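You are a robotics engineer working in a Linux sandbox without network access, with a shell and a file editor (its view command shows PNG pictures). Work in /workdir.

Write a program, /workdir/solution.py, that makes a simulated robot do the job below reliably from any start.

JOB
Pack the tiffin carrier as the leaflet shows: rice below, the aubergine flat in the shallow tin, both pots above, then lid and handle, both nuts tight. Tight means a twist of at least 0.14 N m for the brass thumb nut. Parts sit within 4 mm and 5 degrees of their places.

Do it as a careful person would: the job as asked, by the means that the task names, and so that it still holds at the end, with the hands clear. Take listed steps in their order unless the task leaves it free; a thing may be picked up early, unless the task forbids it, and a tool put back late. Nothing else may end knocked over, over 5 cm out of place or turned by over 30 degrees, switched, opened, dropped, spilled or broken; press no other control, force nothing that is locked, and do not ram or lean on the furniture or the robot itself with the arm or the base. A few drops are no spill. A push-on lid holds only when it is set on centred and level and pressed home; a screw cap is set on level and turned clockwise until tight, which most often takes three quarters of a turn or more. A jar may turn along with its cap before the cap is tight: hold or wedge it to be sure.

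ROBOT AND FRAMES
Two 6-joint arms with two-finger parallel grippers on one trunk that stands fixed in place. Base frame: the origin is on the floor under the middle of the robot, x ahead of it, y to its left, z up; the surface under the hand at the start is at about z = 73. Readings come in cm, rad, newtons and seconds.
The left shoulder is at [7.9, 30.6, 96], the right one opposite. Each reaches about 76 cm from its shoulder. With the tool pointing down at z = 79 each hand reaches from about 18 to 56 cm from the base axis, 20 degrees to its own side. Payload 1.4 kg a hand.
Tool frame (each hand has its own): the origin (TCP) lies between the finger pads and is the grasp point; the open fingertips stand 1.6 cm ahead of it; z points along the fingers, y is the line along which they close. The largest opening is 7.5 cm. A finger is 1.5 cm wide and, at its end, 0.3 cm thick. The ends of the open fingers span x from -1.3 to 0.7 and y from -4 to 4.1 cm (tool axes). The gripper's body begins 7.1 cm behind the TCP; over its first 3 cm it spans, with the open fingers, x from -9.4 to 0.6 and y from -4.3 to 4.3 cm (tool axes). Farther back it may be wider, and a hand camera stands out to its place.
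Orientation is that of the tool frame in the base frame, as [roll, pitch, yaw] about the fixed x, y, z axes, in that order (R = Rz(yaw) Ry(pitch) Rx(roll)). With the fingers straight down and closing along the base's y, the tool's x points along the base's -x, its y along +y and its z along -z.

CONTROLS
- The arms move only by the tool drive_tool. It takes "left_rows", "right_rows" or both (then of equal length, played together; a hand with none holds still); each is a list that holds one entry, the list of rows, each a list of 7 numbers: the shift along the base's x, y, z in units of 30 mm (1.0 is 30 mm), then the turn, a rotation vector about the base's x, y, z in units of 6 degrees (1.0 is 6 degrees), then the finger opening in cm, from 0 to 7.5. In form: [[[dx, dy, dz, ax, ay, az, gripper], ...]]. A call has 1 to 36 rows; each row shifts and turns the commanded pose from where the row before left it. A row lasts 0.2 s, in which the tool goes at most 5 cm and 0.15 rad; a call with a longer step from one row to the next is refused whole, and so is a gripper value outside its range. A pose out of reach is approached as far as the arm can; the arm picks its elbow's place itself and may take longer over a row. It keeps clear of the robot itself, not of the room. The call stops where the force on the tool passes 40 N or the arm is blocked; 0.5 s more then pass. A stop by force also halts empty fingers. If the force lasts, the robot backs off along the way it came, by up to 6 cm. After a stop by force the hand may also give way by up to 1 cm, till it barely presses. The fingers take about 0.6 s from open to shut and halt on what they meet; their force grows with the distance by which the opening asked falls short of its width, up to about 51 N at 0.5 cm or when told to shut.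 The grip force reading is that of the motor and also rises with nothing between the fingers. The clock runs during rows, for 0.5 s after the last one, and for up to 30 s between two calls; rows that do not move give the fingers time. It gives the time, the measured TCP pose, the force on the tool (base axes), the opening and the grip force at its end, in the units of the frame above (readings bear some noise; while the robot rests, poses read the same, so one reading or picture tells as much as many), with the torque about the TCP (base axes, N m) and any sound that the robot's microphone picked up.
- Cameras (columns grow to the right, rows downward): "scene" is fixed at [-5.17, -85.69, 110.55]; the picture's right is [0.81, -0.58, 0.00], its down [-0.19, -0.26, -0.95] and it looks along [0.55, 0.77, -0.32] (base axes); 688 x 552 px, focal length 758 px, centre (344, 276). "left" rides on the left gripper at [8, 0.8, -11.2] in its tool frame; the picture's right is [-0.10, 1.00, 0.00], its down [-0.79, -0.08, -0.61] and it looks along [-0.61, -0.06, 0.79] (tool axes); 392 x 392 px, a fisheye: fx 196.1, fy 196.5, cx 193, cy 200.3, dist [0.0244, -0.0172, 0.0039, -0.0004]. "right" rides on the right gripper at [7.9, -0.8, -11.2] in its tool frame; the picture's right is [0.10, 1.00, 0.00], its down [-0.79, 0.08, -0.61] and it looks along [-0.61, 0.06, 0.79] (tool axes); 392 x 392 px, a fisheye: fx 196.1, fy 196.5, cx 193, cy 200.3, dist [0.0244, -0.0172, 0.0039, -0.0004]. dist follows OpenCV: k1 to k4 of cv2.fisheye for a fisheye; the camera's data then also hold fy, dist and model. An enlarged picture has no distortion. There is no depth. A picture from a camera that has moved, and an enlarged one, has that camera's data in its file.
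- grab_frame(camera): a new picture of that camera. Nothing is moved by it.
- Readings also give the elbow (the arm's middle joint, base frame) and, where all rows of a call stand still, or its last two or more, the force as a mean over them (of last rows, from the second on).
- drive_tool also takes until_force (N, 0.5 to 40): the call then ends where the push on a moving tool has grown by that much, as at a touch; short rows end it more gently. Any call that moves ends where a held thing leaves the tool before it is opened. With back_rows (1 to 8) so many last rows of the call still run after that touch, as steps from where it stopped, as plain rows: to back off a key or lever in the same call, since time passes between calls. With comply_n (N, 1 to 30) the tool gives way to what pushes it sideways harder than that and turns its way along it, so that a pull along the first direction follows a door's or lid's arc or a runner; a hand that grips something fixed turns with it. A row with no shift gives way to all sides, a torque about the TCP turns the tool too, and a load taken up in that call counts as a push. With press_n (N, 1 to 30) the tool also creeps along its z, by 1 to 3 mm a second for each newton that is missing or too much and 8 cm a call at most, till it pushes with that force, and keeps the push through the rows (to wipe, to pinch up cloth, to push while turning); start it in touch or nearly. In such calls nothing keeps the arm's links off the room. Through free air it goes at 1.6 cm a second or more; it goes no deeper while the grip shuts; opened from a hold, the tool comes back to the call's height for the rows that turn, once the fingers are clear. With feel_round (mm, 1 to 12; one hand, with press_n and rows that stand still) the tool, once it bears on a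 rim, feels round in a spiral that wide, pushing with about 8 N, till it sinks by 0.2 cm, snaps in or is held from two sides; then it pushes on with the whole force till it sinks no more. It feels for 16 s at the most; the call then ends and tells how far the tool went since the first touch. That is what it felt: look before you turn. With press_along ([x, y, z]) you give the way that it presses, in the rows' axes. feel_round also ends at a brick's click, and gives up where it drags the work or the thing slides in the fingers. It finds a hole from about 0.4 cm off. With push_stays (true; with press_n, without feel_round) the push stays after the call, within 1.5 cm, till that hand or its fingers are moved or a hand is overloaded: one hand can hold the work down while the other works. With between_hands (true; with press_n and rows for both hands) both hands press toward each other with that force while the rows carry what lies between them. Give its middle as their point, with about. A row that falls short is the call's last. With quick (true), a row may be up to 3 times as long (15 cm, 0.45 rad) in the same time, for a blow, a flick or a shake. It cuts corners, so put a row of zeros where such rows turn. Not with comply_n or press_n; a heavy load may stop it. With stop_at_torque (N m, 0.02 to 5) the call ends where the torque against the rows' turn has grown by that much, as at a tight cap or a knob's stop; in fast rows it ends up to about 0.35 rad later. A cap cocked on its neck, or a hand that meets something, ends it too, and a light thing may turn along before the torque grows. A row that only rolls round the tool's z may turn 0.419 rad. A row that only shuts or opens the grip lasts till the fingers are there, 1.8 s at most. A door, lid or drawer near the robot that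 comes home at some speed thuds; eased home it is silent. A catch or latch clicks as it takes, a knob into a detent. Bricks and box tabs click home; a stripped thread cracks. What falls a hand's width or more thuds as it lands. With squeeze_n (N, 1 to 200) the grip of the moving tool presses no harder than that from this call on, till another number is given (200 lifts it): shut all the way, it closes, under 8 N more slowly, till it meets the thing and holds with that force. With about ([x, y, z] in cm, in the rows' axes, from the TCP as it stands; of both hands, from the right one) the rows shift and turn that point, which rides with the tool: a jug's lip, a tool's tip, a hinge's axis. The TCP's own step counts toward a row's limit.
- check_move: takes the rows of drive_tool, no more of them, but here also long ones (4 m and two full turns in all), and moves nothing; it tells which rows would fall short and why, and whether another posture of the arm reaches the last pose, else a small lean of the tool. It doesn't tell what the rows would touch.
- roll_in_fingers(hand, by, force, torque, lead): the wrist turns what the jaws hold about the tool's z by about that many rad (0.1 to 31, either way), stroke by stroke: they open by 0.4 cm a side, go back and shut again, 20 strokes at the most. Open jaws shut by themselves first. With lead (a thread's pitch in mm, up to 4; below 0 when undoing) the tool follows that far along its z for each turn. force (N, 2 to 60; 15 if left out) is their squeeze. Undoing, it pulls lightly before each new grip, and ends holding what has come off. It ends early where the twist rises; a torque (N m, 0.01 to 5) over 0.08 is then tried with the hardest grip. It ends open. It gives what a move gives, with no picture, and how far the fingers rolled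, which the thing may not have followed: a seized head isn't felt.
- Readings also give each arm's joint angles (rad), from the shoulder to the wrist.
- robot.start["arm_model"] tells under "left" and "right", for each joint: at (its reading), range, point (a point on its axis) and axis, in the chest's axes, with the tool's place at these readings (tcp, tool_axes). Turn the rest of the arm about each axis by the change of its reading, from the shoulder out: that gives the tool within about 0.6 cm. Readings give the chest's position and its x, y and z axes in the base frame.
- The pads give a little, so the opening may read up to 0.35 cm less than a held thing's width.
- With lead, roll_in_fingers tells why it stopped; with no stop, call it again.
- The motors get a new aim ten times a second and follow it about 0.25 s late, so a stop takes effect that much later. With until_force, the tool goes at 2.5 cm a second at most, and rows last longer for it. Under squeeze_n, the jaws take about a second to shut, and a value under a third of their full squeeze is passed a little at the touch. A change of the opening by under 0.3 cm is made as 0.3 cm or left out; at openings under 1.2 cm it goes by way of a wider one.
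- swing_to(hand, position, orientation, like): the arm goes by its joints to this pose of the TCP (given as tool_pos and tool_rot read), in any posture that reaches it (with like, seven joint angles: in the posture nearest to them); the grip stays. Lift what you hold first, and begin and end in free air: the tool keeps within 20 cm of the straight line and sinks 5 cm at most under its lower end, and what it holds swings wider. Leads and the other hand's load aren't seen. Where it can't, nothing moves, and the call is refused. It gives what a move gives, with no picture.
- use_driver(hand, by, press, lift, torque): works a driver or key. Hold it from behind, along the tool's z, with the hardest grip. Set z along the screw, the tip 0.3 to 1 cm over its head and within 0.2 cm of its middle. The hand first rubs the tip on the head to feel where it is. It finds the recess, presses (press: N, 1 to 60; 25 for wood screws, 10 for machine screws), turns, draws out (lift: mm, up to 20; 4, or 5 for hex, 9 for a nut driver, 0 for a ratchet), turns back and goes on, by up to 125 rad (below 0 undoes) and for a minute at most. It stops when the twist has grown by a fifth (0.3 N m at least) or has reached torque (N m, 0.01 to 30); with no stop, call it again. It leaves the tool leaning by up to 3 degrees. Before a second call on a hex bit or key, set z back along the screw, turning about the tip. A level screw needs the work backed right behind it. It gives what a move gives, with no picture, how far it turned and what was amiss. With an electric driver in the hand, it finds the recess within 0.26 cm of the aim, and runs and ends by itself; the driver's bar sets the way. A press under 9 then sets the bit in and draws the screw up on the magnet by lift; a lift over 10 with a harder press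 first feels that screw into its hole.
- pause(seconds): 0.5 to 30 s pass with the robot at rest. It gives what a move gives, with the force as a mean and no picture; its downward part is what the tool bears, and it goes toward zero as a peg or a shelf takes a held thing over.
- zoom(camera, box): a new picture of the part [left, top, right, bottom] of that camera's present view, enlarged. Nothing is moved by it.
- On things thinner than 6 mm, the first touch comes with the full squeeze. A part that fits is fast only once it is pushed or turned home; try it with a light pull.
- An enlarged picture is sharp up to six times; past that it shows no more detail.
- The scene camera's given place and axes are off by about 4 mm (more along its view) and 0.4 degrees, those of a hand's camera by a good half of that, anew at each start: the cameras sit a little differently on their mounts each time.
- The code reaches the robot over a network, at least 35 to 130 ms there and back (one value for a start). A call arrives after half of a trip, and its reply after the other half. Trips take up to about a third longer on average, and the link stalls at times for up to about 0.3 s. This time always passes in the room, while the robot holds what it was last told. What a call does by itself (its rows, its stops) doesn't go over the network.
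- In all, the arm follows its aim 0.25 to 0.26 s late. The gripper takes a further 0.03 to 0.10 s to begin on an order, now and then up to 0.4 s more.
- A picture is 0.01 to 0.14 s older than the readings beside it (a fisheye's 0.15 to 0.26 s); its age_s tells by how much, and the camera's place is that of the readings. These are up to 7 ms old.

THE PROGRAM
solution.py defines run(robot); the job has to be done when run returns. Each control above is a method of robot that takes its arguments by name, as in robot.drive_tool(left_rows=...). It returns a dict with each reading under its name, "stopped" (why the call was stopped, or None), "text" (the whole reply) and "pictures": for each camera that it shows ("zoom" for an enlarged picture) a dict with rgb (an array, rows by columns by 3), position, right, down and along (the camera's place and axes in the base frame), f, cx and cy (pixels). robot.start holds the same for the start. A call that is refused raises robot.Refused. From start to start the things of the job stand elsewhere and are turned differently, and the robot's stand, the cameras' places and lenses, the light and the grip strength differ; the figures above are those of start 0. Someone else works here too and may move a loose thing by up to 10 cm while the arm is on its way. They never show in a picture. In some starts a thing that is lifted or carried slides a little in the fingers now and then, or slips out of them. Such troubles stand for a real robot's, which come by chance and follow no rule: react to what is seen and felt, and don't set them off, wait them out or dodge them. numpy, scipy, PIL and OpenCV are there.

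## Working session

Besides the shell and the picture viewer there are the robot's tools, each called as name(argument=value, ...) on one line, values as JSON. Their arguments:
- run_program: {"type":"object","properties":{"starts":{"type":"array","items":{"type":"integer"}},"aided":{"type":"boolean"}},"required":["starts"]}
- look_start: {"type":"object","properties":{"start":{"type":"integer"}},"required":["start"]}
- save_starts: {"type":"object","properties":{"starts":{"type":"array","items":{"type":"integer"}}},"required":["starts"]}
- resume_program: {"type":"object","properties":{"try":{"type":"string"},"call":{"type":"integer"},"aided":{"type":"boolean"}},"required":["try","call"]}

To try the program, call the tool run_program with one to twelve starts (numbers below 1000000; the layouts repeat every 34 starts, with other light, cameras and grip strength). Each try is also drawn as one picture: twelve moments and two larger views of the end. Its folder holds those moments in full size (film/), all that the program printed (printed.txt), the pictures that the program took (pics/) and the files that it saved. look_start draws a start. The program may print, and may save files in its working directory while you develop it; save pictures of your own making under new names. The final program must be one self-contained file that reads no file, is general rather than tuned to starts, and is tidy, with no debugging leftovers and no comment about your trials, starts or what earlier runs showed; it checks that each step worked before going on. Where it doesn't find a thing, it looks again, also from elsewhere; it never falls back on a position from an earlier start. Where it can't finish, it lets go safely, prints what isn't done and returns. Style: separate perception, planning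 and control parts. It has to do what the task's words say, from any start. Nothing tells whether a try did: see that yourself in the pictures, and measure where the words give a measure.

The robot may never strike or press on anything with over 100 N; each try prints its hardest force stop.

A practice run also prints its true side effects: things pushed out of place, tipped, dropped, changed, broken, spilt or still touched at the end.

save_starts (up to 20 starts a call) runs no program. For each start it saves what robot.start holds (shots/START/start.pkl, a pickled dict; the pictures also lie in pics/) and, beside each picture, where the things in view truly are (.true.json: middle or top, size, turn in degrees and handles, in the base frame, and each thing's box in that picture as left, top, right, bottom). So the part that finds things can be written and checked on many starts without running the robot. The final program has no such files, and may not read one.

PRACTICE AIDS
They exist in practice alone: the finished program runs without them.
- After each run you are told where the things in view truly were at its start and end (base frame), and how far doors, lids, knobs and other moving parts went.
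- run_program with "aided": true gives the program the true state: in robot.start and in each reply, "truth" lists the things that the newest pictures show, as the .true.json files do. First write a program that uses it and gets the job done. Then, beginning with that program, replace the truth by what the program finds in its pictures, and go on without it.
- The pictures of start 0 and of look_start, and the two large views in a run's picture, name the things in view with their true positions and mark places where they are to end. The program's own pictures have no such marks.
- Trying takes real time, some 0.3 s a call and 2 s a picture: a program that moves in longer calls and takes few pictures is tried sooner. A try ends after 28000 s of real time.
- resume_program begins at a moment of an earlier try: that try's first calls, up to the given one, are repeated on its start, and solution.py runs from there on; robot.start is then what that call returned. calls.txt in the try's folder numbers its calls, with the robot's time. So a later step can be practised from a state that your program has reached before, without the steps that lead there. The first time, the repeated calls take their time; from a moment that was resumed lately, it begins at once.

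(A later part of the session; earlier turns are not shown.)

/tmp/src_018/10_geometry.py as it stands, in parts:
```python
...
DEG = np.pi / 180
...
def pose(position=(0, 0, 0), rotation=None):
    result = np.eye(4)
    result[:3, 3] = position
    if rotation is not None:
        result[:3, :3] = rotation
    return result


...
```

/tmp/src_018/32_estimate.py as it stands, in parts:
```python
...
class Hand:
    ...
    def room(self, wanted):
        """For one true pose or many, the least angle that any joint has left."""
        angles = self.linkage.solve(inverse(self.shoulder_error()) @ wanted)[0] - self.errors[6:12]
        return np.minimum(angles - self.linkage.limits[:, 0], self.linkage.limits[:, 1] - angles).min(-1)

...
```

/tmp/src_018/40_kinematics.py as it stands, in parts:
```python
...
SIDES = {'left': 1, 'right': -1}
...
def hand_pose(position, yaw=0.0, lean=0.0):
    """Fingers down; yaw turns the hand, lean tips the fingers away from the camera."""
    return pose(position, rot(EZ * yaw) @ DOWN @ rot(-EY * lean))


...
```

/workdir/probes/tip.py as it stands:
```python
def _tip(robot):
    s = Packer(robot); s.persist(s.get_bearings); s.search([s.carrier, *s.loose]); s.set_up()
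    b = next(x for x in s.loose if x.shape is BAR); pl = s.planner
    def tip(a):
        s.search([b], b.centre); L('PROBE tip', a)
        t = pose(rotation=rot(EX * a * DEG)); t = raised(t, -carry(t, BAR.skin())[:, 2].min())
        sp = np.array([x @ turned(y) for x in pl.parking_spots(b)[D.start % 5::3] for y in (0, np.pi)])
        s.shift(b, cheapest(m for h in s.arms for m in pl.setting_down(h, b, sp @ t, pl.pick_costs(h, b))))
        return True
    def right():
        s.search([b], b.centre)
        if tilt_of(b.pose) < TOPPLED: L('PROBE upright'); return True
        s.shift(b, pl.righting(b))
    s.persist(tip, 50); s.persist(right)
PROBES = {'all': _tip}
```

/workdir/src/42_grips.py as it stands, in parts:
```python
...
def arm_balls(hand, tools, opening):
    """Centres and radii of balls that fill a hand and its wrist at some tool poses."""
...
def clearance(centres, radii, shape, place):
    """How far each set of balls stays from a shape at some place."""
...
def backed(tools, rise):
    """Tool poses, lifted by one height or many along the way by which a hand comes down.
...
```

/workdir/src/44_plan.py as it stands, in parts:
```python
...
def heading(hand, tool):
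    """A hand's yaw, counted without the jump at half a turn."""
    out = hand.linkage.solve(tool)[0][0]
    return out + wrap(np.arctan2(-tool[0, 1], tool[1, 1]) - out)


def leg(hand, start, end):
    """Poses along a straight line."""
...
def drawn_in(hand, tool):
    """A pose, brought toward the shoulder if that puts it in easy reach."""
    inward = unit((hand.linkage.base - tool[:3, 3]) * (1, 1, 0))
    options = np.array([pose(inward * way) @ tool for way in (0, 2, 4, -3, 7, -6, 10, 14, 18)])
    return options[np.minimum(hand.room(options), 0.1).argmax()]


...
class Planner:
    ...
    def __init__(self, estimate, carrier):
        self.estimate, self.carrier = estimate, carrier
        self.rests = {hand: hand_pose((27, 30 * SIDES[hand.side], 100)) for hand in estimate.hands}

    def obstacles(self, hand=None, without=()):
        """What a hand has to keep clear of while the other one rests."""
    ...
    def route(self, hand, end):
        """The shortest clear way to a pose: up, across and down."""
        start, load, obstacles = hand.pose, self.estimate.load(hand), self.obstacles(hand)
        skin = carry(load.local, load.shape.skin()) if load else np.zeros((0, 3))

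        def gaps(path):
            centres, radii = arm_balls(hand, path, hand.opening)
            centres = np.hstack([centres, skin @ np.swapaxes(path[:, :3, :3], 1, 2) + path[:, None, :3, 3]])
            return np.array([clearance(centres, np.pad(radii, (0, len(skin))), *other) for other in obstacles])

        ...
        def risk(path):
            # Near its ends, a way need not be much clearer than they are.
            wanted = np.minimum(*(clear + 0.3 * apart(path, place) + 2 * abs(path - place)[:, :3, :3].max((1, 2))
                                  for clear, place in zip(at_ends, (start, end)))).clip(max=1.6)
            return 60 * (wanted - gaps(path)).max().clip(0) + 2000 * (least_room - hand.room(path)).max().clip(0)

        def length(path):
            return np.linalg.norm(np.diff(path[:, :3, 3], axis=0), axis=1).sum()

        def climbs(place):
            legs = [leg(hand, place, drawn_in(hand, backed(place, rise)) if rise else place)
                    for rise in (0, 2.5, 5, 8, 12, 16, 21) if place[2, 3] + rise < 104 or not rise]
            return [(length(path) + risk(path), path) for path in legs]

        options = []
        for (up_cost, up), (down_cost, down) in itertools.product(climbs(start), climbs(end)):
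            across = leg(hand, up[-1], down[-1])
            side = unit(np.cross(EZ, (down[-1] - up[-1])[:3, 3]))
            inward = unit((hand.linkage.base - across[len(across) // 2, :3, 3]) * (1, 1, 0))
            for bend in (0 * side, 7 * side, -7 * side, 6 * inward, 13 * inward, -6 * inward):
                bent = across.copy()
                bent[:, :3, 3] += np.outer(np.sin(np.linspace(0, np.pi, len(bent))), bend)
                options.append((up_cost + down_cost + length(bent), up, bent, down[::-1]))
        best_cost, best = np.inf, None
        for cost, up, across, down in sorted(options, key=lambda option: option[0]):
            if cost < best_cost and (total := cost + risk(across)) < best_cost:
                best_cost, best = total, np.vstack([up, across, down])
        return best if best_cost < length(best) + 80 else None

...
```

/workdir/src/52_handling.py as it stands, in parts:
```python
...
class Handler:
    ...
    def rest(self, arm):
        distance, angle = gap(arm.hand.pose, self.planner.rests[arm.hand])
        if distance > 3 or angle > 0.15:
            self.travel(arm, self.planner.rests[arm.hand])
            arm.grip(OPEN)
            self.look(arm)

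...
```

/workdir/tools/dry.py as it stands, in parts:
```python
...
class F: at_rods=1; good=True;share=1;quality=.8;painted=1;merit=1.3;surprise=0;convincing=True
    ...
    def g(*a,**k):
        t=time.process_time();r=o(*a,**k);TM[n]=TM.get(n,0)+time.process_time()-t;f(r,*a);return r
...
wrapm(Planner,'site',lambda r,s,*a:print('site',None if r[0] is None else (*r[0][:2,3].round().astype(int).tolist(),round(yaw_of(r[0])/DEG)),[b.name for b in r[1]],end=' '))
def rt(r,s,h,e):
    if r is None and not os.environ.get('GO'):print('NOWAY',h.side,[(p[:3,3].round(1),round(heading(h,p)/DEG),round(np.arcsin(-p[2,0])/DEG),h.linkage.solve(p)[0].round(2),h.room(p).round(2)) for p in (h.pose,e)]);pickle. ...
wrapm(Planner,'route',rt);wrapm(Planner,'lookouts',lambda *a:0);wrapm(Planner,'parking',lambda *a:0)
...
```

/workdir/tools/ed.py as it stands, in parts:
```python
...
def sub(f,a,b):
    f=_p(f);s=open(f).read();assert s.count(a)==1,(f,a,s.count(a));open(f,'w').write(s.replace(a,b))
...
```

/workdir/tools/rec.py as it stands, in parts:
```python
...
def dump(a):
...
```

```bash
cd /workdir && cat src/90_dev.py
```

```text
# ---- development only ----
import os, sys, time, pickle, threading, traceback, re
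np.set_printoptions(suppress=True, linewidth=220, precision=2)
class D: t0 = time.time(); log = None; n = 0; pic = 0; t = 0; truth = []; im = None; view = None; pk = None
_SH = {'frame':FRAME,'rice':RICE_TIN,'shallow':SHALLOW_TIN,'deep':DEEP_TIN,'round':ROUND,'dal':DAL_POT,'chutney':CHUTNEY_POT,'lid':LID,'bar':BAR,'nut':NUT,'platter':PLATTER,'board':BOARD}
def _nm(s): return next((k for k in _SH if _SH[k] is s), 'frame' if s.paint == 'any' else 'hand')
def L(*a): print(f'[c{D.n} p{D.pic} t{D.t:.0f} w{time.time()-D.t0:.0f} u{time.process_time():.0f}]', *a, file=D.log, flush=True)
def l(*a): print('   ', *a, file=D.log, flush=True)
class Proxy:
    def __init__(s, r): s.r = r; s.start = r.start; s.Refused = r.Refused; s.f = open('calls.pkl', 'wb'); pickle.dump(r.start, s.f)
    def __getattr__(s, n):
        def call(**k):
            x = getattr(s.r, n)(**k); D.n += 1; D.t = x.get('t', D.t); D.last = x; y = dict(x)
            if x.get('pictures'):
                _flush(); D.pic += 1; D.truth = x.get('truth') or []
                y['pictures'] = {c: dict(p, rgb=cv2.imencode('.png', np.asarray(p['rgb']))[1]) for c, p in x['pictures'].items()}
            pickle.dump((n, k, y), s.f); s.f.flush()
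            if x.get('stopped'): L('STOPPED', n, x['stopped'])
            if 'out of reach' in x.get('text', ''): L('SHORT', x['text'][x['text'].index('(row'):][:90].split('\n')[0])
            if re.search('sound|thud|heard|click', x.get('text', '')): L('SOUND', [q for q in x['text'].split('\n') if re.search('sound|thud|heard|click', q)])
            return x
        return call
def _flush():
    if D.im is not None: cv2.imwrite(f'dbg/{D.pic:03d}.jpg', D.im); l(f'p{D.pic}', D.line); D.im = None
def _draw(f, tag=''):
    if D.im is None: D.im = cv2.resize((255*(f.view.rgb[..., ::-1]/255)**.75).astype('u1'), None, fx=1.5, fy=1.5, interpolation=cv2.INTER_CUBIC); D.line = ''
    tr = f.trace()
    if tr:
        d, w = tr.offsets(2.5)
        for u, a, b in zip(tr.pixels, d, w):
            cv2.circle(D.im, tuple((((u+.5)*1.5-.5)*16).round().astype(int).tolist()), 13, ((255,255,0) if f.good else (0,255,255)) if b > 0 and abs(a) < 1.5 else (255,0,255), -1, cv2.LINE_AA, 4)
        D.line += f"{tag}{_nm(f.shape)[:4]}{'' if f.good else '!'} {f.quality*100:.0f}" + (f"s{f.surprise:.0f}" if f.surprise > 9 else '') + (f"v{f.share*100:.0f}p{f.painted*100:.0f}" if not f.good or tag else '') + ' '
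def _safe(f, *a, **k):
    try: f(*a, **k)
    except Exception as e: l('HOOK', repr(e)[:80])
def _wrap(c, n, pre=None, post=None):
    if not hasattr(c, n): return
    o = getattr(c, n)
    def g(*a, **k):
        if pre: _safe(pre, *a, **k)
        r = o(*a, **k)
        if post: _safe(post, r, *a, **k)
        return r
    setattr(c, n, g)
def _true(b):
    T = D.truth['things'] if isinstance(D.truth, dict) else D.truth
    return min([t for t in T if _nm(b.shape) in t['name'].split()], key=lambda t: np.linalg.norm(t['centre']-b.centre), default=None)
def _abs(b):
    t = _true(b)
    return f"{_nm(b.shape)} {b.centre.round(1)} t{tilt_of(b.pose)/DEG:.0f}" + (f" err{(b.centre-t['centre']).round(1)} T{t.get('tilt')}" if t else '')
def _rel(s, b):
    if b is s.carrier or apart(b.pose, s.carrier.pose) > 12: return _abs(b)
    e = inverse(s.carrier.pose) @ b.pose; t, f = _true(b), _true(s.carrier)
    out = f"{_nm(b.shape)} rel {e[:3,3]} ax{(e[:2,2]/DEG).round(1)} y{(yaw_of(e)/DEG+90)%180-90:.1f} sd{np.sqrt(np.diag(s.estimate.spread(b,s.carrier)))[:3]}"
    if t and f: out += f" TRUE {(np.subtract(t['centre'], f['centre'])+EZ*8.6) @ s.carrier.pose[:3,:3]-e[:3,2]*b.shape.height/2} t{t['tilt']} y{(t['yaw']-f['yaw']+90)%180-90} F{f['centre']} {f['yaw']} {f['tilt']}"
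    return out
_wrap(Eye, 'track', post=lambda f, *a: _draw(f, '~' if f.spread[0,0] > .12 and f.spread[2,2] > .12 and len(a) > 3 else ''))
_wrap(Eye, 'recognise', post=lambda r, *a: r and _draw(max(r, key=lambda x: x[0])[1], '?'))
def _d0(e, *a): D.miss = e.estimate.missing
def _d1(r, e, *a): L('discover', e.hand.side, '; '.join(_abs(b) for b in D.miss if b.known), '| missing', [_nm(b.shape) for b in e.estimate.missing])
_wrap(Eye, 'discover', _d0, _d1)
def _s0(*a, **k): D.ms = []
_wrap(Arm, 'settle', _s0, lambda r, a, t, tol, *x, **k: l(f's({tol})', ' '.join(m for m, _ in itertools.groupby(D.ms))))
_wrap(Arm, 'miss', post=lambda r, *a: getattr(D, 'ms', []).append(f'{np.linalg.norm(r[0]*(1,1,.5)):.2f}/{np.linalg.norm(r[1])/DEG:.1f}'))
_wrap(Arm, 'grip', post=lambda r, a, o, *x: o < 1 and l('grip', a.side, o, '->', a.hand.opening, D.last.get(a.side+'_grip_force')))
def _hp(a, t): return f"{a.side} {t[:3,3].round(1)} hd{heading(a.hand,t)/DEG:.0f} ln{np.arcsin(-t[2,0])/DEG:.0f} room{a.hand.room(t):.2f}"
_wrap(Handler, 'travel', post=lambda r, s, a, t: l('went', _hp(a, t), 'off', np.round(gap(a.hand.pose, t), 2)))
_wrap(Handler, 'pick', lambda s, b, m, *x: L('PICK', b.name, _hp(s.arms[m.hand], b.pose @ m.grip), f'cost{m.cost:.1f}'))
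_wrap(Handler, 'confirm', post=lambda r, s, a, b: L('confirm', _abs(b)))
_wrap(Handler, 'observe', post=lambda r, s, a, b, *x, **k: L('obs' if r else 'UNSEEN', _rel(s, b)))
_wrap(Handler, 'set_down', lambda s, a, b, p: L('SET DOWN', b.name, p[:3, 3]))
_wrap(Handler, 'release', lambda s, a, b, *x: L('release', _rel(s, b).split('TRUE')[0]))
_wrap(Packer, 'insert', lambda s, a, b, g: L('INSERT', b.name, _hp(a, s.aim(b, g, 0)[0])), lambda r, s, a, b, g: L('DONE', b.name))
_wrap(Planner, 'site', post=lambda r, *a: L('SITE', None if r[0] is None else (r[0][:2, 3], round(yaw_of(r[0])/DEG)), [b.name for b in r[1]]))
_wrap(Packer, '__init__', post=lambda r, s, *a: setattr(D, 'pk', s))
Failure.__init__ = lambda s, m: (Exception.__init__(s, m), L('SETBACK', m))[0]
class _P(pickle.Pickler):
    def persistent_id(s, o):
        if isinstance(o, Proxy): return 'robot'
        if isinstance(o, type) and globals().get(o.__name__) is o: return 'G' + o.__name__
        if isinstance(o, Shape): return next((k for k in _SH if _SH[k] is o), None)
class _U(pickle.Unpickler):
    def persistent_load(s, k): return D.robot if k == 'robot' else globals()[k[1:]] if k[0] == 'G' else _SH[k]
def _save(s, *a):
    for x in s.arms.values(): x.eye.view.layers.clear()
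    with open(f'state_{D.n}.pkl', 'wb') as f: _P(f).dump(s)
    L('STEP', a[0].__name__, [_nm(x) for x in a if isinstance(x, Shape)])
_wrap(Packer, 'persist', _save)
_wrap(Packer, 'recover', lambda s: _save(s, s.recover))
_run = run
def run(robot):
    w = threading.Timer(WATCHDOG, lambda: (L('WATCHDOG'), os._exit(3))); w.daemon = True; w.start()
    os.makedirs('dbg', exist_ok=True); D.log = open('log.txt', 'w'); D.robot = Proxy(robot)
    m = re.search(r'start(\d+)', os.getcwd()); D.start = int(m.group(1)) if m else -1
    try: (PROBES.get(D.start) or PROBES.get('all') or _run)(D.robot)
    except Exception: L(traceback.format_exc()); print('CRASH', traceback.format_exc()[-100:])
    _flush(); L('END'); w.cancel()
PROBES = {}
def _unmerge(pk):
    for b in pk.estimate.bodies:
        if not hasattr(b, 'touched'): b.touched = False; b.failed_grips = []
        if not hasattr(b, 'kind'): b.kind = FRAME if b is pk.carrier else b.shape
    if not hasattr(pk.carrier.shape, 'floor'): pk.carrier.shape.floor = pk.carrier.shape.face[0, 2] - 2.7
    if not hasattr(pk, 'packed'): pk.packed = [0] * (12 - len(pk.loose)); pk.site = pk.carrier.pose; pk.carrier_seen = True; pk.facing = np.eye(4)
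    return pk
def _sw(r, a, st, **k):
    an = -st[:, 5].sum()
    D.truth = D.last.get('truth') or D.truth; n = D.pk.packed[-1]; t, f = _true(n), _true(D.pk.carrier)
    l(f'sw{an:.2f} T{a.torque:.2f}', t and f"y{t['yaw']:.0f} z{t['centre'][2]}", f and f"F{f['yaw']:.0f}")
_wrap(Arm, 'swivel', post=_sw)
_wrap(Eye, 'find_again', post=lambda r, e, b: l('again', b.known, _abs(b), round(yaw_of(b.pose)/DEG), (_true(b) or {}).get('yaw')))
_wrap(Planner, 'stroke', post=lambda r, p, h, n: l('stroke', h.side, f'{r.cost:.1f} {r.goal/DEG:.0f}'))
_wrap(Arm, 'press', post=lambda r, a, **k: l('PRESS', k, [q[-30:] for q in D.last['text'].split('\n') if 'first touch' in q]))
_wrap(Planner, 'opening', post=lambda r, *a: l(f'open{r:.1f}'))
```

```bash
cd /workdir && (DEV=probes/tip.py timeout 200 python3 tools/dry.py 5 | tail -3; tail -8 /tmp/dry/start5/log.txt | cut -c1-250) ; FALL=1 timeout 300 python3 tools/dry.py 5 | tail -3
```

```text
5 site (34, 6, -120) ['handle'] hand:l0/0.0 > fram:l22/0.0 > hand:l22/0.0 > | 109s 48c 32p 
[c43 p0 t0 w12 u12] release bar [ 43.3 -20.   76.5] t50
    open3.5
[c45 p0 t0 w12 u12] STEP right []
    went left [26.  28.  99.5] hd-71 ln45 room0.16 off [0. 0.]
    went right [ 40.  -22.   99.5] hd30 ln15 room0.37 off [0. 0.]
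[c48 p0 t0 w12 u12] discover right bar [ 43.3 -21.9  76.7] t0 | missing []
[c48 p0 t0 w12 u12] PROBE upright
[c48 p0 t0 w12 u12] END
5 site (34, 6, -120) ['handle'] hand:l0/0.0 > fram:l22/0.0 > rice:l11/1.8 shal:l11/1.7 aube:l0/3.0 aube:l0/4.2 aube:l33/3.7 deep:r22/1.5 dal :r33/2.9 chut:r11/2.4 lid:r22/1.6 FALL [43. 29. 75.] 10.2 hand:l-4/0.0 > NOWAY left [(array([ 37.6, -21.1,  83.1]), -120, 9, array([-1.08,  0.96,  1.64, -0.77,  0.04,  1.42]), np.float64(0.52)), (array([26. , 28. , 99.5]), -71, 45, array([ 0.34, -0.34,  1.88,  1.62,  0.79,  1.58]), np.float64(0.16))]
| 406s 190c 209p 
```

```bash
cd /workdir && cat src/34_eye.py src/42_grips.py
```

```text
# =============================================================================
# Perception: finding and following the things with a hand's camera
# =============================================================================

CELL = 0.3  # cm per cell of a view from above
DOUBTS = (0.35, 1.0)
PROMISING = {CHUTNEY_POT: 0.85, BAR: 0.52}  # merit of a sighting that is worth a closer look
HANDICAPS = {ROUND: 0.15, NUT: 0.25}


def from_above(view, camera, layers, xs, ys, height):
    """A picture's layers laid on a level plane, and which cells the picture shows."""
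    grid = np.dstack([*np.meshgrid(xs, ys), np.full((len(ys), len(xs)), height)])
    pixels, shown = view.project(carry(inverse(camera), grid))
    return sample(layers, pixels), shown


def gathered(layer, points, weights):
    """For each cell, the weighted mean of a layer at some points around it."""
    cells = np.round(points[:, :2] / CELL).astype(int)
    half = abs(cells).max()
    kernel = np.zeros((2 * half + 1, 2 * half + 1), np.float32)
    np.add.at(kernel, (half + cells[:, 1], half + cells[:, 0]), weights / len(points))
    return cv2.filter2D(layer, -1, kernel, borderType=cv2.BORDER_CONSTANT)


def sightings(view, camera, shape, floor, xs, ys, stance=np.eye(4)):
    """Places where a picture seems to show a shape, upright or in some other stance, as (score, pose)."""
    face, level = carry(stance, shape.face), carry(stance, shape.face[0] * EZ)[2]
    layers = np.dstack([view.paint(shape.paint), view.tones(None)])
    layers, shown = from_above(view, camera, layers, xs, ys, floor + level)
    strength, facing = gradients(np.ascontiguousarray(layers[..., 1:]))
    strength = shown * ramp(strength, FAINT_EDGE, 2 * CLEAR_EDGE)
    cosine, sine, paint = strength * np.cos(2 * facing), strength * np.sin(2 * facing), shown * layers[..., 0]
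    points, tangents, _ = shape.outline(1000 * stance[2, :3])
    points, tangents = carry(stance, points), tangents @ stance[:3, :3].T
    keep = (abs(points[:, 2] - level) < 0.5) & (abs(tangents[:, 2]) < 0.5)
    across = np.arctan2(tangents[keep, 0], -tangents[keep, 1])
    yaws = np.arange(0, 360 if tilt_of(stance) else 180, 5) * DEG if shape.symmetry else [0.0]
    scores = []
    for yaw in yaws:
        turn = rot(EZ * yaw).T
        scores.append(gathered(cosine, points[keep] @ turn, np.cos(2 * (across + yaw)))
                      + gathered(sine, points[keep] @ turn, np.sin(2 * (across + yaw)))
                      + (0.5 if shape.paint in COLOURED else 0.2) * gathered(paint, face @ turn, 1.0))
    best, found = np.max(scores, axis=0), []
    for _ in range(8):
        row, column = np.unravel_index(best.argmax(), best.shape)
        if best[row, column] > 0.42:
            yaw = yaws[np.argmax([score[row, column] for score in scores])]
            found.append((best[row, column], upright(xs[column], ys[row], floor, yaw) @ stance))
        cv2.circle(best, (int(column), int(row)), int(max(shape.radius, 2.2) / CELL), 0, -1)
    return found


def face_poses(view, shape, pixel):
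    """The two poses in the camera's frame in which a shape's round top covers the patch of its paint at a pixel."""
    patches = cv2.findContours((view.paint(shape.paint) > 0.6).astype(np.uint8),
                               cv2.RETR_EXTERNAL, cv2.CHAIN_APPROX_NONE)[0]
    patches = [cv2.convexHull(patch) for patch in patches if len(patch) > 60]
    patch = max(patches, key=lambda patch: cv2.pointPolygonTest(patch, pixel.tolist(), True), default=None)
    if patch is None or cv2.contourArea(patch) < 100:
        return []
    moments = cv2.moments(patch)
    middle = (np.array([moments['m10'], moments['m01']]) / moments['m00'] - view.centre) / view.focal
    size = np.array([[moments['mu20'], moments['mu11']], [moments['mu11'], moments['mu02']]]) / moments['m00']
    offset = np.c_[np.eye(2), -middle] * view.focal[:, None]
    # The rays through the patch's border form a cone, which two families of planes cut in circles.
    (low, mid, high), axes = np.linalg.eigh(offset.T @ np.linalg.inv(4 * size) @ offset - np.outer(EZ, EZ))
    ahead = axes[:, 0] * np.sign(axes[2, 0]) * np.sqrt((mid - low) / (high - low))
    across = axes[:, 2] * np.sqrt((high - mid) / (high - low))
    scale = (shape.solids[0].bore or shape.solids[0].radius) / np.sqrt(-low * high)
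    return [pose(scale * (high * ahead + end * low * across), tipping(-ahead - end * across)) @ pose(-EZ * shape.height)
            for end in ENDS]


def slippage(body, way):
    """The covariance of the pose of a thing that has slid or tipped by about some way."""
    shape, angle = body.shape, way / np.hypot(body.shape.radius, 2) / DEG
    if shape is BAR and body.parent:  # in the fingers, it rolls about its grip
        roll = 1.3 * way * np.r_[EY, EX / BAR_GRIP]
        return shape.spread(way / 2, way / 2, angle, angle) + np.outer(roll, roll)
    if shape is BAR and tilt_of(body.pose) > TOPPLED:
        return shape.spread(way, way / 5, angle / 5, angle, body.pose)
    return shape.spread(way, way, angle, angle)


class Eye:
    """The camera of one hand. All that it sees goes into the estimate."""

    def __init__(self, robot, estimate, hand):
        self.robot, self.estimate, self.hand = robot, estimate, hand
        self.gains = np.ones(3)
        self.view = View(robot.start['pictures'][hand.side])
        hand.mount = inverse(hand.reading) @ self.view.reading
        self.camera = estimate.add('camera')
        estimate.put(self.camera, hand.mount, spread_of(0.2, 0.45, 0.3, 0.3), hand)

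    def develop(self, picture):
        view = View(picture, self.gains)
        self.estimate.hand_moved(self.hand, view.reading @ inverse(self.hand.mount))
        return view

    def snap(self):
        side = self.hand.side
        self.view = self.develop(self.robot.grab_frame(camera=side)['pictures'][side])
        return self.view

    def close_up(self, centre, radius):
        """An enlarged picture of the ball about a point."""
        towards = carry(inverse(self.camera.pose), centre)
        rim = unit(carry(pose(towards, tipping(towards)), ring(radius, 0, 16)))
        wanted = rim[:, :2] / rim[:, 2:].clip(0.5)
        low, high = wanted.min(0), wanted.max(0)
        pixel, half = self.view.project(np.r_[(low + high) / 2, 1])[0], 30.0
        # The enlarged picture is flat, and spans the corners of the box that is asked for.
        for _ in range(12):
            corners = self.view.rays(pixel + half * np.array(list(itertools.product(ENDS, ENDS))))
            corners = corners[:, :2] / corners[:, 2:].clip(0.2)
            scale = half / np.ptp(corners, axis=0).max()
            pixel = pixel + scale * (low + high - corners.min(0) - corners.max(0)) / 2
            half = max(33.0, (half + scale * (high - low).max()) / 2)
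        half = min(half, self.view.size.min() / 2)
        pixel = pixel.clip(half, self.view.size - half)
        area = np.r_[pixel - half, pixel + half].round().astype(int).tolist()
        return self.develop(self.robot.zoom(camera=self.hand.side, box=area)['pictures']['zoom'])

    def fit(self, view, shape, place, spread, item=None):
        return Fit(view, shape, inverse(self.camera.pose) @ place, spread,
                   self.estimate.screens(self.camera, shape, place, item))

    def track(self, view, item, doubts=()):
        """Fits a thing or the hand where it is expected, and takes in a good fit.

        `doubts` are distances by which it may have slid or tipped; one is believed if it fits far better.
        """
        spread, moved = self.estimate.spread(item, self.camera), None
        fit = self.fit(view, item.shape, item.pose, spread, item)
        for doubt in doubts:
            if fit.share > 0.3 and not (fit.good and fit.quality > 0.8):
                extra = slippage(item, doubt)
                wider = self.fit(view, item.shape, item.pose, spread + extra, item)
                if wider.good and wider.quality > 0.5 and wider.merit > fit.merit + 0.05 + 3 * item.shape.roughness:
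                    fit, moved = wider, extra
        if moved is not None:
            self.estimate.loosen(item, moved)
        if fit.good:
            self.estimate.absorb(self.camera, item, fit)
        return fit

    def look(self):
        """Takes a picture and follows what is large enough in it; gives the fits by thing."""
        view = self.snap()
        sizes = {body: body.shape.extent / np.linalg.norm(body.centre - self.camera.pose[:3, 3])
                 for body in self.estimate.things}
        return {body: self.track(view, body) for body in sorted(sizes, key=sizes.get, reverse=True)
                if sizes[body] > 0.07}

    def examine(self, body):
        return self.track(self.close_up(body.centre, body.shape.extent + 2), body, DOUBTS)

    def find_board(self):
        """Places the board on the green of the last picture."""
        xs, ys = np.arange(0.0, 100), np.arange(-80.0, 80)
        green, shown = from_above(self.view, self.camera.pose, self.view.paint('board'), xs, ys, BOARD_Z)
        cover = cv2.boxFilter(shown * (green - 0.3), -1, (2 * BOARD_HALF).astype(int).tolist())
        row, column = np.unravel_index(cover.argmax(), cover.shape)
        board = self.estimate.board
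        self.estimate.put(board, upright(xs[column], ys[row], TABLE_Z), spread_of(2.5, 0.02, 0.02, 3))
        board.known = self.track(self.view, board).good

    def find_platter(self):
        platter = self.estimate.platter
        for _, place in [] if platter.known else self.leads(PLATTER)[:1]:
            fit = self.fit(self.view, PLATTER, place, PLATTER.spread(0.4, 0.6, 2, 3))
            if fit.convincing and fit.quality > 0.75 and fit.share > 0.45:
                self.estimate.put(platter, place, PLATTER.spread(2, 0.02, 0.05, 5))
                self.estimate.absorb(self.camera, platter, fit)
                for body in self.estimate.things:
                    if body.shape not in FIXED and PLATTER.distance(carry(inverse(place), body.pose[:3, 3])) < 1.5:
                        body.known = False

    def calibrate(self):
        """Learns the camera's colour cast from the board and its mount from the fingers."""
        green = self.view.smooth[self.view.paint('green') > 0.5]
        if len(green) > 2000:
            self.gains *= BOARD_COLOUR / np.median(green / green[:, 1:2], axis=0)
        self.track(self.view, self.hand)

    def leads(self, shape, touched=False):
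        """Sightings of a shape on and round the board, and of a small one also on what stands high."""
        xs, ys = (np.arange(middle - half - 18, middle + half + 18, CELL)
                  for middle, half in zip(self.estimate.board.pose[:2, 3], BOARD_HALF))
        areas = [(BOARD_Z, xs[xs > STAND_X + shape.radius / 2 - 3], ys[abs(ys - self.camera.pose[1, 3]) < 40])]
        areas += [(body.pose[2, 3] + body.shape.floor, *body.pose[:2, 3:] + np.arange(-9, 9, CELL))
                  for body in self.estimate.things if shape.paint in COLOURED and (body.shape.floor or 0) > 2]
        areas += [(*areas[0], FALLEN_BAR)] * (shape is BAR and touched)
        into = inverse(self.estimate.board.pose)
        return [(score, place) for area in areas for score, place in sightings(self.view, self.camera.pose, shape, *area)
                if FURNITURE.distance(carry(into @ place, shape.middle)) > 0]

    def sight_line(self, shape, place):
        return carry(place, shape.face[0] * EZ) - self.camera.pose[:3, 3]

    def recognise(self, view, shape, place, touched):
        """Fits of a shape near a sighting, as (merit, fit, the pose that was supposed, its covariance).

        Small things may lean on an edge; what has been touched may have tumbled.
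        """
        ray = self.sight_line(shape, place)
        face, ray = self.camera.pose[:3, 3] + ray, ray / ray[2]
        shift = adjoint(inverse(place) @ self.camera.pose)
        doubt = np.diag(shift @ self.estimate.spread(self.camera) @ shift.T)

        def attempt(guess, across, tilt, up):
            spread = shape.spread(across, 0.1, np.hypot(tilt, doubt[3:5].max() ** 0.5 / DEG), 3, place)
            along = ray @ guess[:3, :3]
            spread[:3, :3] += (up ** 2 + doubt[2]) * np.outer(along, along)
            return self.fit(view, shape, guess, spread)

        found, sure, foot = [], False, carry(place, shape.skin())[:, 2].min()
        for height in np.unique(self.estimate.floor(face + disc(2.5, 0))):
            flat = pose(place[:3, 3] + ray * (height - foot), place[:3, :3])
            under, around = (self.estimate.floor(carry(flat, ring(0.4 * shape.radius + more, 0, 8))) for more in (0, 0.6))
            if under.max() == height:
                fit, level = attempt(flat, 0.4, 0.5, 0.1), np.ptp(around) == 0 or shape.paint not in COLOURED
                found.append((fit.merit + 0.05, fit, flat, shape.spread(2, *((0.02, 0.05) if level else (0.2, 5)), 5, place)))
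                sure |= under.min() > TABLE_Z and under.min() == height and fit.quality > (0.75 if touched else 0.6)
        if (shape.paint in COLOURED or touched and not tilt_of(place)) and not sure:
            axes = [EZ, *(ring(0.5, 0.87, 6) if shape.paint in COLOURED else ring(0.24, 0.97, 6))]
            if shape is NUT or shape is ROUND and touched:
                axes += [*ring(1, 0, 8), *[-EZ] * (shape is NUT and touched)]
            depth = shape.height / 2 if shape is NUT else shape.face[0, 2]
            guesses = [pose(face - axis * depth, tipping(axis) @ place[:3, :3]) for axis in axes]
            fits = [attempt(guess, 0.4, *((11, 0.8) if shape.paint in COLOURED else (6, 1.5))) for guess in guesses]
            if shape.paint in FOODS:
                pixel = view.project(carry(inverse(self.camera.pose), face))[0]
                guesses = [self.camera.pose @ guess for guess in face_poses(view, shape, pixel)]
                fits += [attempt(guess, 0.1, 3, 0.6) for guess in guesses
                         if tilt_of(guess) < 50 * DEG and gap(guess, place)[0] < 5]
            for fit in fits:
                leaning = self.camera.pose @ fit.pose
                skin = carry(leaning, shape.skin())
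                if TABLE_Z - 1.9 < skin[:, 2].min() < self.estimate.floor(skin).max() + (5 if touched else 1.9):
                    found.append((fit.merit - 0.04 * (1 - leaning[2, 2]), fit, leaning, shape.spread(1, 1, 11, 5)))
        return found

    def find_again(self, body):
        """Seeks the loaded frame round the place where it was. Its top does not show how it is turned."""
        shape, old = body.shape, body.pose
        for part in self.estimate.bodies:
            if part.parent is body:
                shape = shape.joined(part.shape, part.local)
        tops = sightings(self.view, self.camera.pose, shape, old[2, 3], *old[:2, 3:] + np.arange(-21, 21, CELL))
        sweeps = [[self.fit(self.view, shape, pose(place[:3, 3], old[:3, :3]) @ turned(yaw * DEG), shape.spread(1, 0.3, 1, 8))
                   for yaw in range(-80, 81, 20)] for _, place in [(0, old), *tops[:3]]]
        fit, sweep = max(((fit, sweep) for sweep in sweeps for fit in sweep),
                         key=lambda pair: (pair[0].quality + 0.5 * pair[0].at_rods) * (pair[0].share > 0.5))
        by_chance = np.median([other.at_rods for other in sweep])
        if fit.good and fit.share > 0.5 and fit.at_rods > max(0.35, by_chance + 0.15):
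            self.estimate.put(body, levelled(self.camera.pose @ fit.pose, old[2, 3]), shape.spread(1, 0.02, 0.05, 5))
            self.estimate.absorb(self.camera, body, fit)

    def discover(self):
        """Searches the last picture for the things whose places are not known."""
        estimate = self.estimate
        self.find_platter()
        for body in estimate.missing:
            if body.loaded:
                self.find_again(body)
        shapes = {body.shape: body.touched for body in estimate.missing if body.shape not in FIXED and not body.loaded}
        leads = [(score, shape, place) for shape in shapes for score, place in self.leads(shape, shapes[shape])]
        leads = [lead[1:] for lead in sorted(leads, key=lambda lead: -lead[0] - 0.03 * lead[1].radius)]

        def aside(one, other):
            return np.linalg.norm(np.cross(self.sight_line(*one), unit(self.sight_line(*other))))

        for lead in leads:
            shape, place = lead
            wanted = {body.shape: body for body in estimate.missing}
            if shape not in wanted or any(
                    aside(lead, (body.shape, body.pose)) < body.shape.face[:, 1].max() + 0.5
                    for body in estimate.things
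                    if body.shape not in FIXED and not (body.shape.floor and shape.paint in COLOURED)):
                continue
            askew = shape.paint in COLOURED or wanted[shape].touched
            rough = self.fit(self.view, shape, place, shape.spread(0.4, *((0.9, 6) if askew else (0.6, 2)), 3))
            if rough.share < 0.7 or rough.merit < PROMISING.get(shape, 0.6 if askew else 0.7):
                continue
            close = self.close_up(carry(place, shape.middle), shape.extent + 1.5)
            rivals = [rival for rival in leads if aside(lead, rival) < 1.5 and rival[0].radius > 0.7 * shape.radius]
            if shape in HANDICAPS and DAL_POT not in dict(rivals):
                rivals.append((DAL_POT, place))
            found = [result for rival in rivals if rival[0] in wanted
                     for result in self.recognise(close, *rival, wanted[rival[0]].touched)]
            if not found:
                continue
            # The dal in its pot may pass for a round, and a part of either for a nut, but not the other way round.
            _, fit, place, spread = max(found, key=lambda result: result[0] - HANDICAPS.get(result[1].shape, 0))
            if fit.convincing and fit.share > 0.6 and estimate.vacant(carry(self.camera.pose @ fit.pose, fit.shape.middle)):
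                estimate.put(wanted[fit.shape], place, spread)
                estimate.absorb(self.camera, wanted[fit.shape], fit)


# =============================================================================
# Planning: grips, and the room that a hand needs
# =============================================================================

OPEN = 7.5
ROOMY = 2.0  # more clearance than this is of no further use
BRUSH = 20.0  # cost of a move that leaves no clearance
LEANS = (0, 11, -11, 22, -22, 33, -30, 44)
SLOPE_LEANS = (*LEANS, 56, 68, -43, -56)  # for things that may hang over an edge


class Grips:
    """The ways to hold a shape, as tool poses in its frame.

    `poses[turn, kind]` runs over the turns that leave the shape looking the
    same. Each of `spots` is (pose, cost) of the top of what the fingers pinch;
    they go `depth` below it. They open to between `narrow` and `wide`.
    """

    def __init__(self, shape, width, squeeze, depth, spots, offset=0.2, slack=1.4, leans=LEANS):
        self.width, self.squeeze, self.depth = width, squeeze, depth
        self.narrow, self.wide = width + slack, min(width + 2.0, OPEN)
        tip, *corners, _ = FINGER[0]
        kinds, costs = [], []
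        for (spot, cost), lean in itertools.product(spots, np.radians(leans)):
            tool = hand_pose((0, 0, 0), 0, lean) @ pose((offset, 0, depth / 2 - tip))
            lowest = carry(tool, [(x, 0, tip) for x in corners])[:, 2].min()
            kinds.append(spot @ raised(tool, -depth - min(lowest, -0.2)))
            costs.append(cost + 3 * lean ** 2)
        turns = np.linspace(0, 2 * np.pi, shape.symmetry or 24, endpoint=False)
        self.poses = np.array([turned(yaw) for yaw in turns])[:, None] @ np.array(kinds)
        self.costs = np.array(costs)


def on_top(height):
    return [(pose(EZ * height), 0.0)]


def wall_grips(tin, depth):
    wall = pose((0, (TIN_RADIUS + TIN_BORE) / 2, tin.height))
    return Grips(tin, 0.25, 200, depth,
                 [(turned(aside) @ wall @ turned(flip), 1.5 * abs(aside))
                  for aside in np.radians([0, 12, -12, 26, -26, 45, -45, 62, -62]) for flip in (0, np.pi)], 0.4)


GRIPS = {
    FRAME: Grips(FRAME, 0.6, 200, 4.0, [(at_rod(1, ROD_HEIGHT) @ turned(yaw), 5 * np.cos(yaw) ** 2)
                                        for yaw in np.arange(0, 2 * np.pi, 15 * DEG)], 0.6),
    RICE_TIN: wall_grips(RICE_TIN, 1.4),
    SHALLOW_TIN: wall_grips(SHALLOW_TIN, 2.0),
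    DEEP_TIN: wall_grips(DEEP_TIN, 2.2),
    ROUND: Grips(ROUND, 4.75, 3.5, 1.35, on_top(1.7), slack=0.7, leans=(*SLOPE_LEANS, 90)),
    **{pot: Grips(pot, 5.6, 15, 1.9, on_top(3.37), slack=0.7, leans=SLOPE_LEANS) for pot in (DAL_POT, CHUTNEY_POT)},
    LID: Grips(LID, 2.6, 25, 1.3, on_top(2.43)),
    BAR: Grips(BAR, 1.5, 30, 2.0, [(pose(EZ * BAR_GRIP, rot(EX * roll)) @ pose(EZ * (1.5 if abs(roll) > 1 else 0.8)),
                                    4 * abs(roll)) for roll in np.radians([0, 15, -15, 30, -30, 86, -86, 97, -97])]),
    NUT: Grips(NUT, 2.5, 20, 1.15, on_top(1.6), 0.1, leans=(*SLOPE_LEANS, 90, -90, 150, -136, 180)),
}


@cache
def hand_balls(opening):
    """Centres in the tool's frame and radii of balls that fill the gripper.

    They grow with the distance from the fingertips, as the doubt about them does.
    """
    sections = np.array(FINGER[::-1]).T
    balls = []
    for z in (1.42, 1.0, 0.55, 0.1, -0.4, -0.9, -1.5, -2.2, -3.0, -3.9, -4.8, -5.8):
        back, front, thick = (np.interp(z, sections[0], values) for values in sections[1:])
        balls += [(x, end * (opening + thick) / 2, z, thick / 2) for end in ENDS
                  for x in np.linspace(back + thick / 2, front - thick / 2, 3 if z > -1 else 5)]
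    balls += [(x, y, -7.7, 1.1) for x in np.linspace(-8.3, -0.5, 5) for y in np.linspace(-3.4, 3.4, 4)]
    balls += [(-4.4, 0, z, 3.2) for z in (-11, -14, -17, -20)]
    balls += [(x, 0, -12.8, 0.7) for x in (0.5, 2.5, 4.5, 6.5)] + [(8.8, 0, -12.5, 2.3)]
    balls = np.array(balls)
    return balls[:, :3], balls[:, 3] + 0.03 * np.linalg.norm(balls[:, [0, 2]] - (0, 1.5), axis=1)


def arm_balls(hand, tools, opening):
    """Centres and radii of balls that fill a hand and its wrist at some tool poses."""
    centres, radii = hand_balls(round(opening, 1))
    _, axes, points = hand.linkage.solve(tools)
    wrist = np.stack([points[..., 4, :] - 4.5 * axes[..., 4, :], points[..., 3, :]], -2)
    centres = centres @ np.swapaxes(tools[..., :3, :3], -1, -2) + tools[..., None, :3, 3]
    return np.concatenate([centres, wrist], -2), np.r_[radii, 4.2, 4.5]


def clearance(centres, radii, shape, place):
    """How far each set of balls stays from a shape at some place."""
    points = carry(inverse(place), centres)
    radii = np.broadcast_to(radii, points.shape[:-1])
    gaps = np.full(radii.shape, ROOMY)
    near = ((np.hypot(points[..., 0], points[..., 1]) < shape.radius + radii + ROOMY)
            & (points[..., 2] < shape.height + radii + ROOMY))
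    if near.any():
        gaps[near] = np.minimum(shape.distance(points[near]) - radii[near], ROOMY)
    return gaps.min(-1)


def tightness(room, least, scale):
    """A cost that grows as some room runs out."""
    return np.where(room > least, scale / np.maximum(room, least), np.inf)


def reach_costs(hand, tools):
    return tightness(hand.room(tools), 0.05, 0.15)


def backed(tools, rise):
    """Tool poses, lifted by one height or many along the way by which a hand comes down.

    That way leans off the robot's stand, and ends square to the line along which the fingers close.
    """
    rise = np.asarray(rise, float)[..., None]
    off_stand, closing = 0.6 * ramp(tools[..., :1, 3], STAND_X + 6, STAND_X + 3) * EX, tools[..., :3, 1]
    level = closing * (1, 1, 0) / (1 - closing[..., 2:] ** 2).clip(0.1)
    aside = -level * ((EZ + off_stand) * closing).sum(-1, keepdims=True)
    shift = EZ * rise + off_stand * rise.clip(max=8) + aside * rise.clip(max=3)
    return tools + (shift @ np.eye(3, 4))[..., None] * (0, 0, 0, 1)


def clearance_costs(hand, tools, rise, opening, obstacles):
    """Brushing against something is dear, but not ruled out."""
    balls = arm_balls(hand, backed(tools[..., None, :, :], np.linspace(0, rise, 1 + int(rise / 4))), opening)
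    room = np.array([clearance(*balls, *obstacle).min(-1) for obstacle in obstacles])
    brushing = np.where(room > -0.35, BRUSH + 40 * (0.06 - room).clip(0), np.inf)
    return (np.minimum(tightness(room, 0.06, 0.35), brushing) - 0.35 / ROOMY).sum(0)


def descent_costs(hand, tools, rise, opening, obstacles):
    """The cost of coming down by `rise` to each of some tool poses."""
    costs = np.maximum(reach_costs(hand, tools), reach_costs(hand, backed(tools, rise)))
    within = np.isfinite(costs)
    costs[within] += clearance_costs(hand, tools[within], rise, opening, obstacles)
    return costs
```

```bash
cd /workdir && cat > /tmp/noway_patch.py <<'EOF'
import re
s=open('/workdir/tools/dry.py').read()
s=s.replace("pickle.dump((s,h,e),open('/tmp/noway.pkl','wb')) if 0 else 0;","why(s,h,e);")
if 'def why' not in s:
    s=s.replace("def rt(r,s,h,e):","""def why(s,h,e):
    print('rests',[(k.side,v[:3,3].round(0),round(heading(k,v)/DEG)) for k,v in s.rests.items()],'hands',[k.pose[:3,3].round(0) for k in s.rests])
    for rise in (0,2.5,5,8,12,16):
        p=leg(h,drawn_in(h,backed(h.pose,rise)),e);c,r=arm_balls(h,p,h.opening)
        print(rise,[(k,round(float(g.min()),1),int(g.argmin())) for k,o in enumerate(s.obstacles(h)) if (g:=clearance(c,r,*o)).min()<1.6],len(p),len(s.obstacles(h)),h.room(p).min().round(2))
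def rt(r,s,h,e):""")
open('/workdir/tools/dry.py','w').write(s)
EOF
python3 /tmp/noway_patch.py; FALL=1 timeout 300 python3 tools/dry.py 5 | tail -8
```

```text
rests [('left', array([ 26.,  28., 100.]), -71), ('right', array([ 26., -22., 100.]), 75)] hands [array([ 38., -21.,  83.]), array([ 26., -22., 100.])]
0 [(2, -2.6, 5), (7, 1.1, 1)] 37 10 0.16
2.5 [(2, -1.9, 2), (7, 0.8, 0)] 34 10 0.16
5 [(2, -1.0, 2), (7, 0.8, 0)] 33 10 0.16
8 [(2, 0.0, 1)] 32 10 0.16
12 [(5, 0.9, 0)] 32 10 0.16
16 [] 32 10 0.16
| 406s 190c 209p 
```

```bash
cd /workdir && python3 - <<'EOF'
s=open('/workdir/tools/dry.py').read()
s=s.replace("p=leg(h,drawn_in(h,backed(h.pose,rise)),e);c,r","p=leg(h,h.pose,drawn_in(h,backed(h.pose,rise)));p=np.vstack([p,leg(h,p[-1],e)]);print(p[::8,:3,3].round().tolist());c,r")
open('/workdir/tools/dry.py','w').write(s)
EOF
FALL=1 timeout 300 python3 tools/dry.py 5 | tail -6 | cut -c1-250; grep -n "def room" -A12 src/32_estimate.py src/40_kinematics.py | cut -c1-170
```

```text
8 [(2, 0.0, 10), (7, 0.7, 1)] 41 10 0.16
[[38.0, -21.0, 83.0], [32.0, -18.0, 93.0], [30.0, -10.0, 96.0], [29.0, 2.0, 97.0], [27.0, 13.0, 98.0], [26.0, 25.0, 99.0]]
12 [(2, 1.1, 1), (5, 0.3, 9), (7, 0.8, 1)] 43 10 0.16
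[[38.0, -21.0, 83.0], [33.0, -19.0, 93.0], [30.0, -14.0, 99.0], [29.0, -2.0, 99.0], [28.0, 9.0, 99.0], [27.0, 21.0, 99.0]]
16 [(2, 1.0, 2), (5, -0.0, 9), (7, 1.0, 1)] 46 10 0.16
| 406s 190c 209p 
src/32_estimate.py:27:    def room(self, wanted):
src/32_estimate.py-28-        """For one true pose or many, the least angle that any joint has left."""
src/32_estimate.py-29-        angles = self.linkage.solve(inverse(self.shoulder_error()) @ wanted)[0] - self.errors[6:12]
src/32_estimate.py-30-        return np.minimum(angles - self.linkage.limits[:, 0], self.linkage.limits[:, 1] - angles).min(-1)
src/32_estimate.py-31-
src/32_estimate.py-32-    def corrected(self, reading):
src/32_estimate.py-33-        """The true pose for a reading, and how it moves with each error."""
src/32_estimate.py-34-        _, axes, points = self.linkage.solve(reading)
src/32_estimate.py-35-        lever = (axes * np.cross(carry(reading, (-4, 0, -12)) - points, -EZ)).sum(1) / 30
src/32_estimate.py-36-        mix = np.hstack([np.eye(6), np.diag(lever), np.eye(6), np.eye(6)])
src/32_estimate.py-37-        result = self.shoulder_error()
src/32_estimate.py-38-        for axis, point, error in zip(axes, points, mix @ self.errors[6:]):
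src/32_estimate.py-39-            turn = rot(axis * error)
```

```bash
cd /workdir && sed -i 's/return best if best_cost < length(best) + 80 else None/return best if risk(best) < 80 else None/' src/44_plan.py && tools/build.sh 1200 probes/tip.py >/dev/null && head -5 tools/lib.py | cut -c1-200; FALL=1 timeout 300 python3 tools/dry.py 5 | tail -3 | cut -c1-350
```

```text
import sys,os,glob,pickle,json,time
os.environ['OMP_NUM_THREADS']='1';os.environ['OPENBLAS_NUM_THREADS']='1'
sys.path.insert(0,'/workdir/tools')
from mont import mont
P={}
[[38.0, -21.0, 83.0], [33.0, -19.0, 93.0], [30.0, -14.0, 99.0], [29.0, -2.0, 99.0], [28.0, 9.0, 99.0], [27.0, 21.0, 99.0]]
16 [(2, 1.0, 2), (5, -0.0, 9), (7, 1.0, 1)] 46 10 0.16
| 406s 190c 209p 
```

```bash
cd /workdir && (FALL=1 GO=1 timeout 280 python3 tools/dry.py 11 32 33 | cut -c1-420 | sed 's/.*FALL/FALL/')
```

```text
FALL [36. 25. 75.] 9.5 hand:l-1/0.0 > hand:r22/1.3 nut:r11/1.7 S195/6 S195/6 nut:r33/2.6 S195/6 The carrier is packed, and both nuts are tight.
| 877s 427c 317p 
FALL [36. 20. 75.] 9.3 hand:l-1/0.0 > hand:l11/1.5 nut:r11/1.7 S195/7 S195/6 nut:l22/1.9 S195/6 The carrier is packed, and both nuts are tight.
| 845s 408c 309p 
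FALL [ 31. -16.  75.] 9.5 hand:r0/0.0 > hand:r22/1.3 nut:r11/1.7 S75/14 S195/6 nut:r33/2.7 S195/6 The carrier is packed, and both nuts are tight.
| 810s 398c 300p 
```

```bash
cd /workdir && cat tools/ed.py | head -20 && cat > tools/_e.py <<'EOF'
from ed import *
sub('44_plan.py', """        self.rests = {hand: hand_pose((27, 30 * SIDES[hand.side], 100)) for hand in estimate.hands}
""", """        self.rests = {hand: hand_pose((27, 30 * SIDES[hand.side], 100)) for hand in estimate.hands}
        self.trails = {hand: rest[None] for hand, rest in self.rests.items()}
""")
sub('44_plan.py', '''"""The shortest clear way to a pose: up, across and down."""''', '''"""The shortest clear way to a pose: up, or else back the way it came, then across and down."""''')
sub('44_plan.py', """        options = []
        for (up_cost, up), (down_cost, down) in itertools.product(climbs(start), climbs(end)):
""", """        trail, options = self.trails[hand][::-1], []
        backs = [np.vstack([leg(hand, start, trail[0]), trail[:1 + len(trail) // part]]) for part in (2, 1)]
        exits = climbs(start) + [(length(path) + risk(path) + 40, path) for path in backs]
        for (up_cost, up), (down_cost, down) in itertools.product(exits, climbs(end)):
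""")
sub('44_plan.py', """        return best if risk(best) < 80 else None
""", """        if risk(best) > 80:
            return None
        self.trails[hand] = best
        return best
""")
EOF
(cd tools && python3 _e.py); FALL=1 timeout 300 python3 tools/dry.py 5 | tail -3 | cut -c1-350
```

```text
def _p(f): return '/workdir/'+(f if '.' in f else f'src/{f}.py')
def sub(f,a,b):
    f=_p(f);s=open(f).read();assert s.count(a)==1,(f,a,s.count(a));open(f,'w').write(s.replace(a,b))
def span(f,a,z,b):
    "replace from the start of a up to (not including) z"
    f=_p(f);s=open(f).read();assert s.count(a)==1,(f,a,s.count(a));i=s.index(a);j=s.index(z,i+1) if z else len(s);open(f,'w').write(s[:i]+b+s[j:])
[[38.0, -21.0, 83.0], [33.0, -19.0, 93.0], [30.0, -14.0, 99.0], [29.0, -2.0, 99.0], [28.0, 9.0, 99.0], [27.0, 21.0, 99.0]]
16 [(2, 1.0, 2), (5, -0.0, 9), (7, 1.0, 1)] 46 10 0.16
| 406s 190c 209p Traceback (most recent call last):
  File "/workdir/tools/_e.py", line 2, in <module>
    sub('44_plan.py', """        self.rests = {hand: hand_pose((27, 30 * SIDES[hand.side], 100)) for hand in estimate.hands}
    ~~~^^^^^^^^^^^^^^^^^^^^^^^^^^^^^^^^^^^^^^^^^^^^^^^^^^^^^^^^^^^^^^^^^^^^^^^^^^^^^^^^^^^^^^^^^^^^^^^^^^^^^^^^^^^^^^^^^^^^^
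    """, """        self.rests = {hand: hand_pose((27, 30 * SIDES[hand.side], 100)) for hand in estimate.hands}
    ^^^^^^^^^^^^^^^^^^^^^^^^^^^^^^^^^^^^^^^^^^^^^^^^^^^^^^^^^^^^^^^^^^^^^^^^^^^^^^^^^^^^^^^^^^^^^^^^^^^^^^^^^^^
            self.trails = {hand: rest[None] for hand, rest in self.rests.items()}
            ^^^^^^^^^^^^^^^^^^^^^^^^^^^^^^^^^^^^^^^^^^^^^^^^^^^^^^^^^^^^^^^^^^^^^
    """)
    ^^^^
  File "/workdir/tools/ed.py", line 3, in sub
    f=_p(f);s=open(f).read();assert s.count(a)==1,(f,a,s.count(a));open(f,'w').write(s.replace(a,b))
              ~~~~^^^
FileNotFoundError: [Errno 2] No such file or directory: '/workdir/44_plan.py'
```

```bash
cd /workdir && sed -i "s/'44_plan.py'/'44_plan'/" tools/_e.py && (cd tools && python3 _e.py); FALL=1 timeout 300 python3 tools/dry.py 5 | tail -3 | cut -c1-350
```

```text
[[38.0, -21.0, 83.0], [33.0, -19.0, 93.0], [30.0, -14.0, 99.0], [29.0, -2.0, 99.0], [28.0, 9.0, 99.0], [27.0, 21.0, 99.0]]
16 [(2, 1.0, 2), (5, -0.0, 9), (7, 1.0, 1)] 46 10 0.16
| 406s 190c 209p 
```

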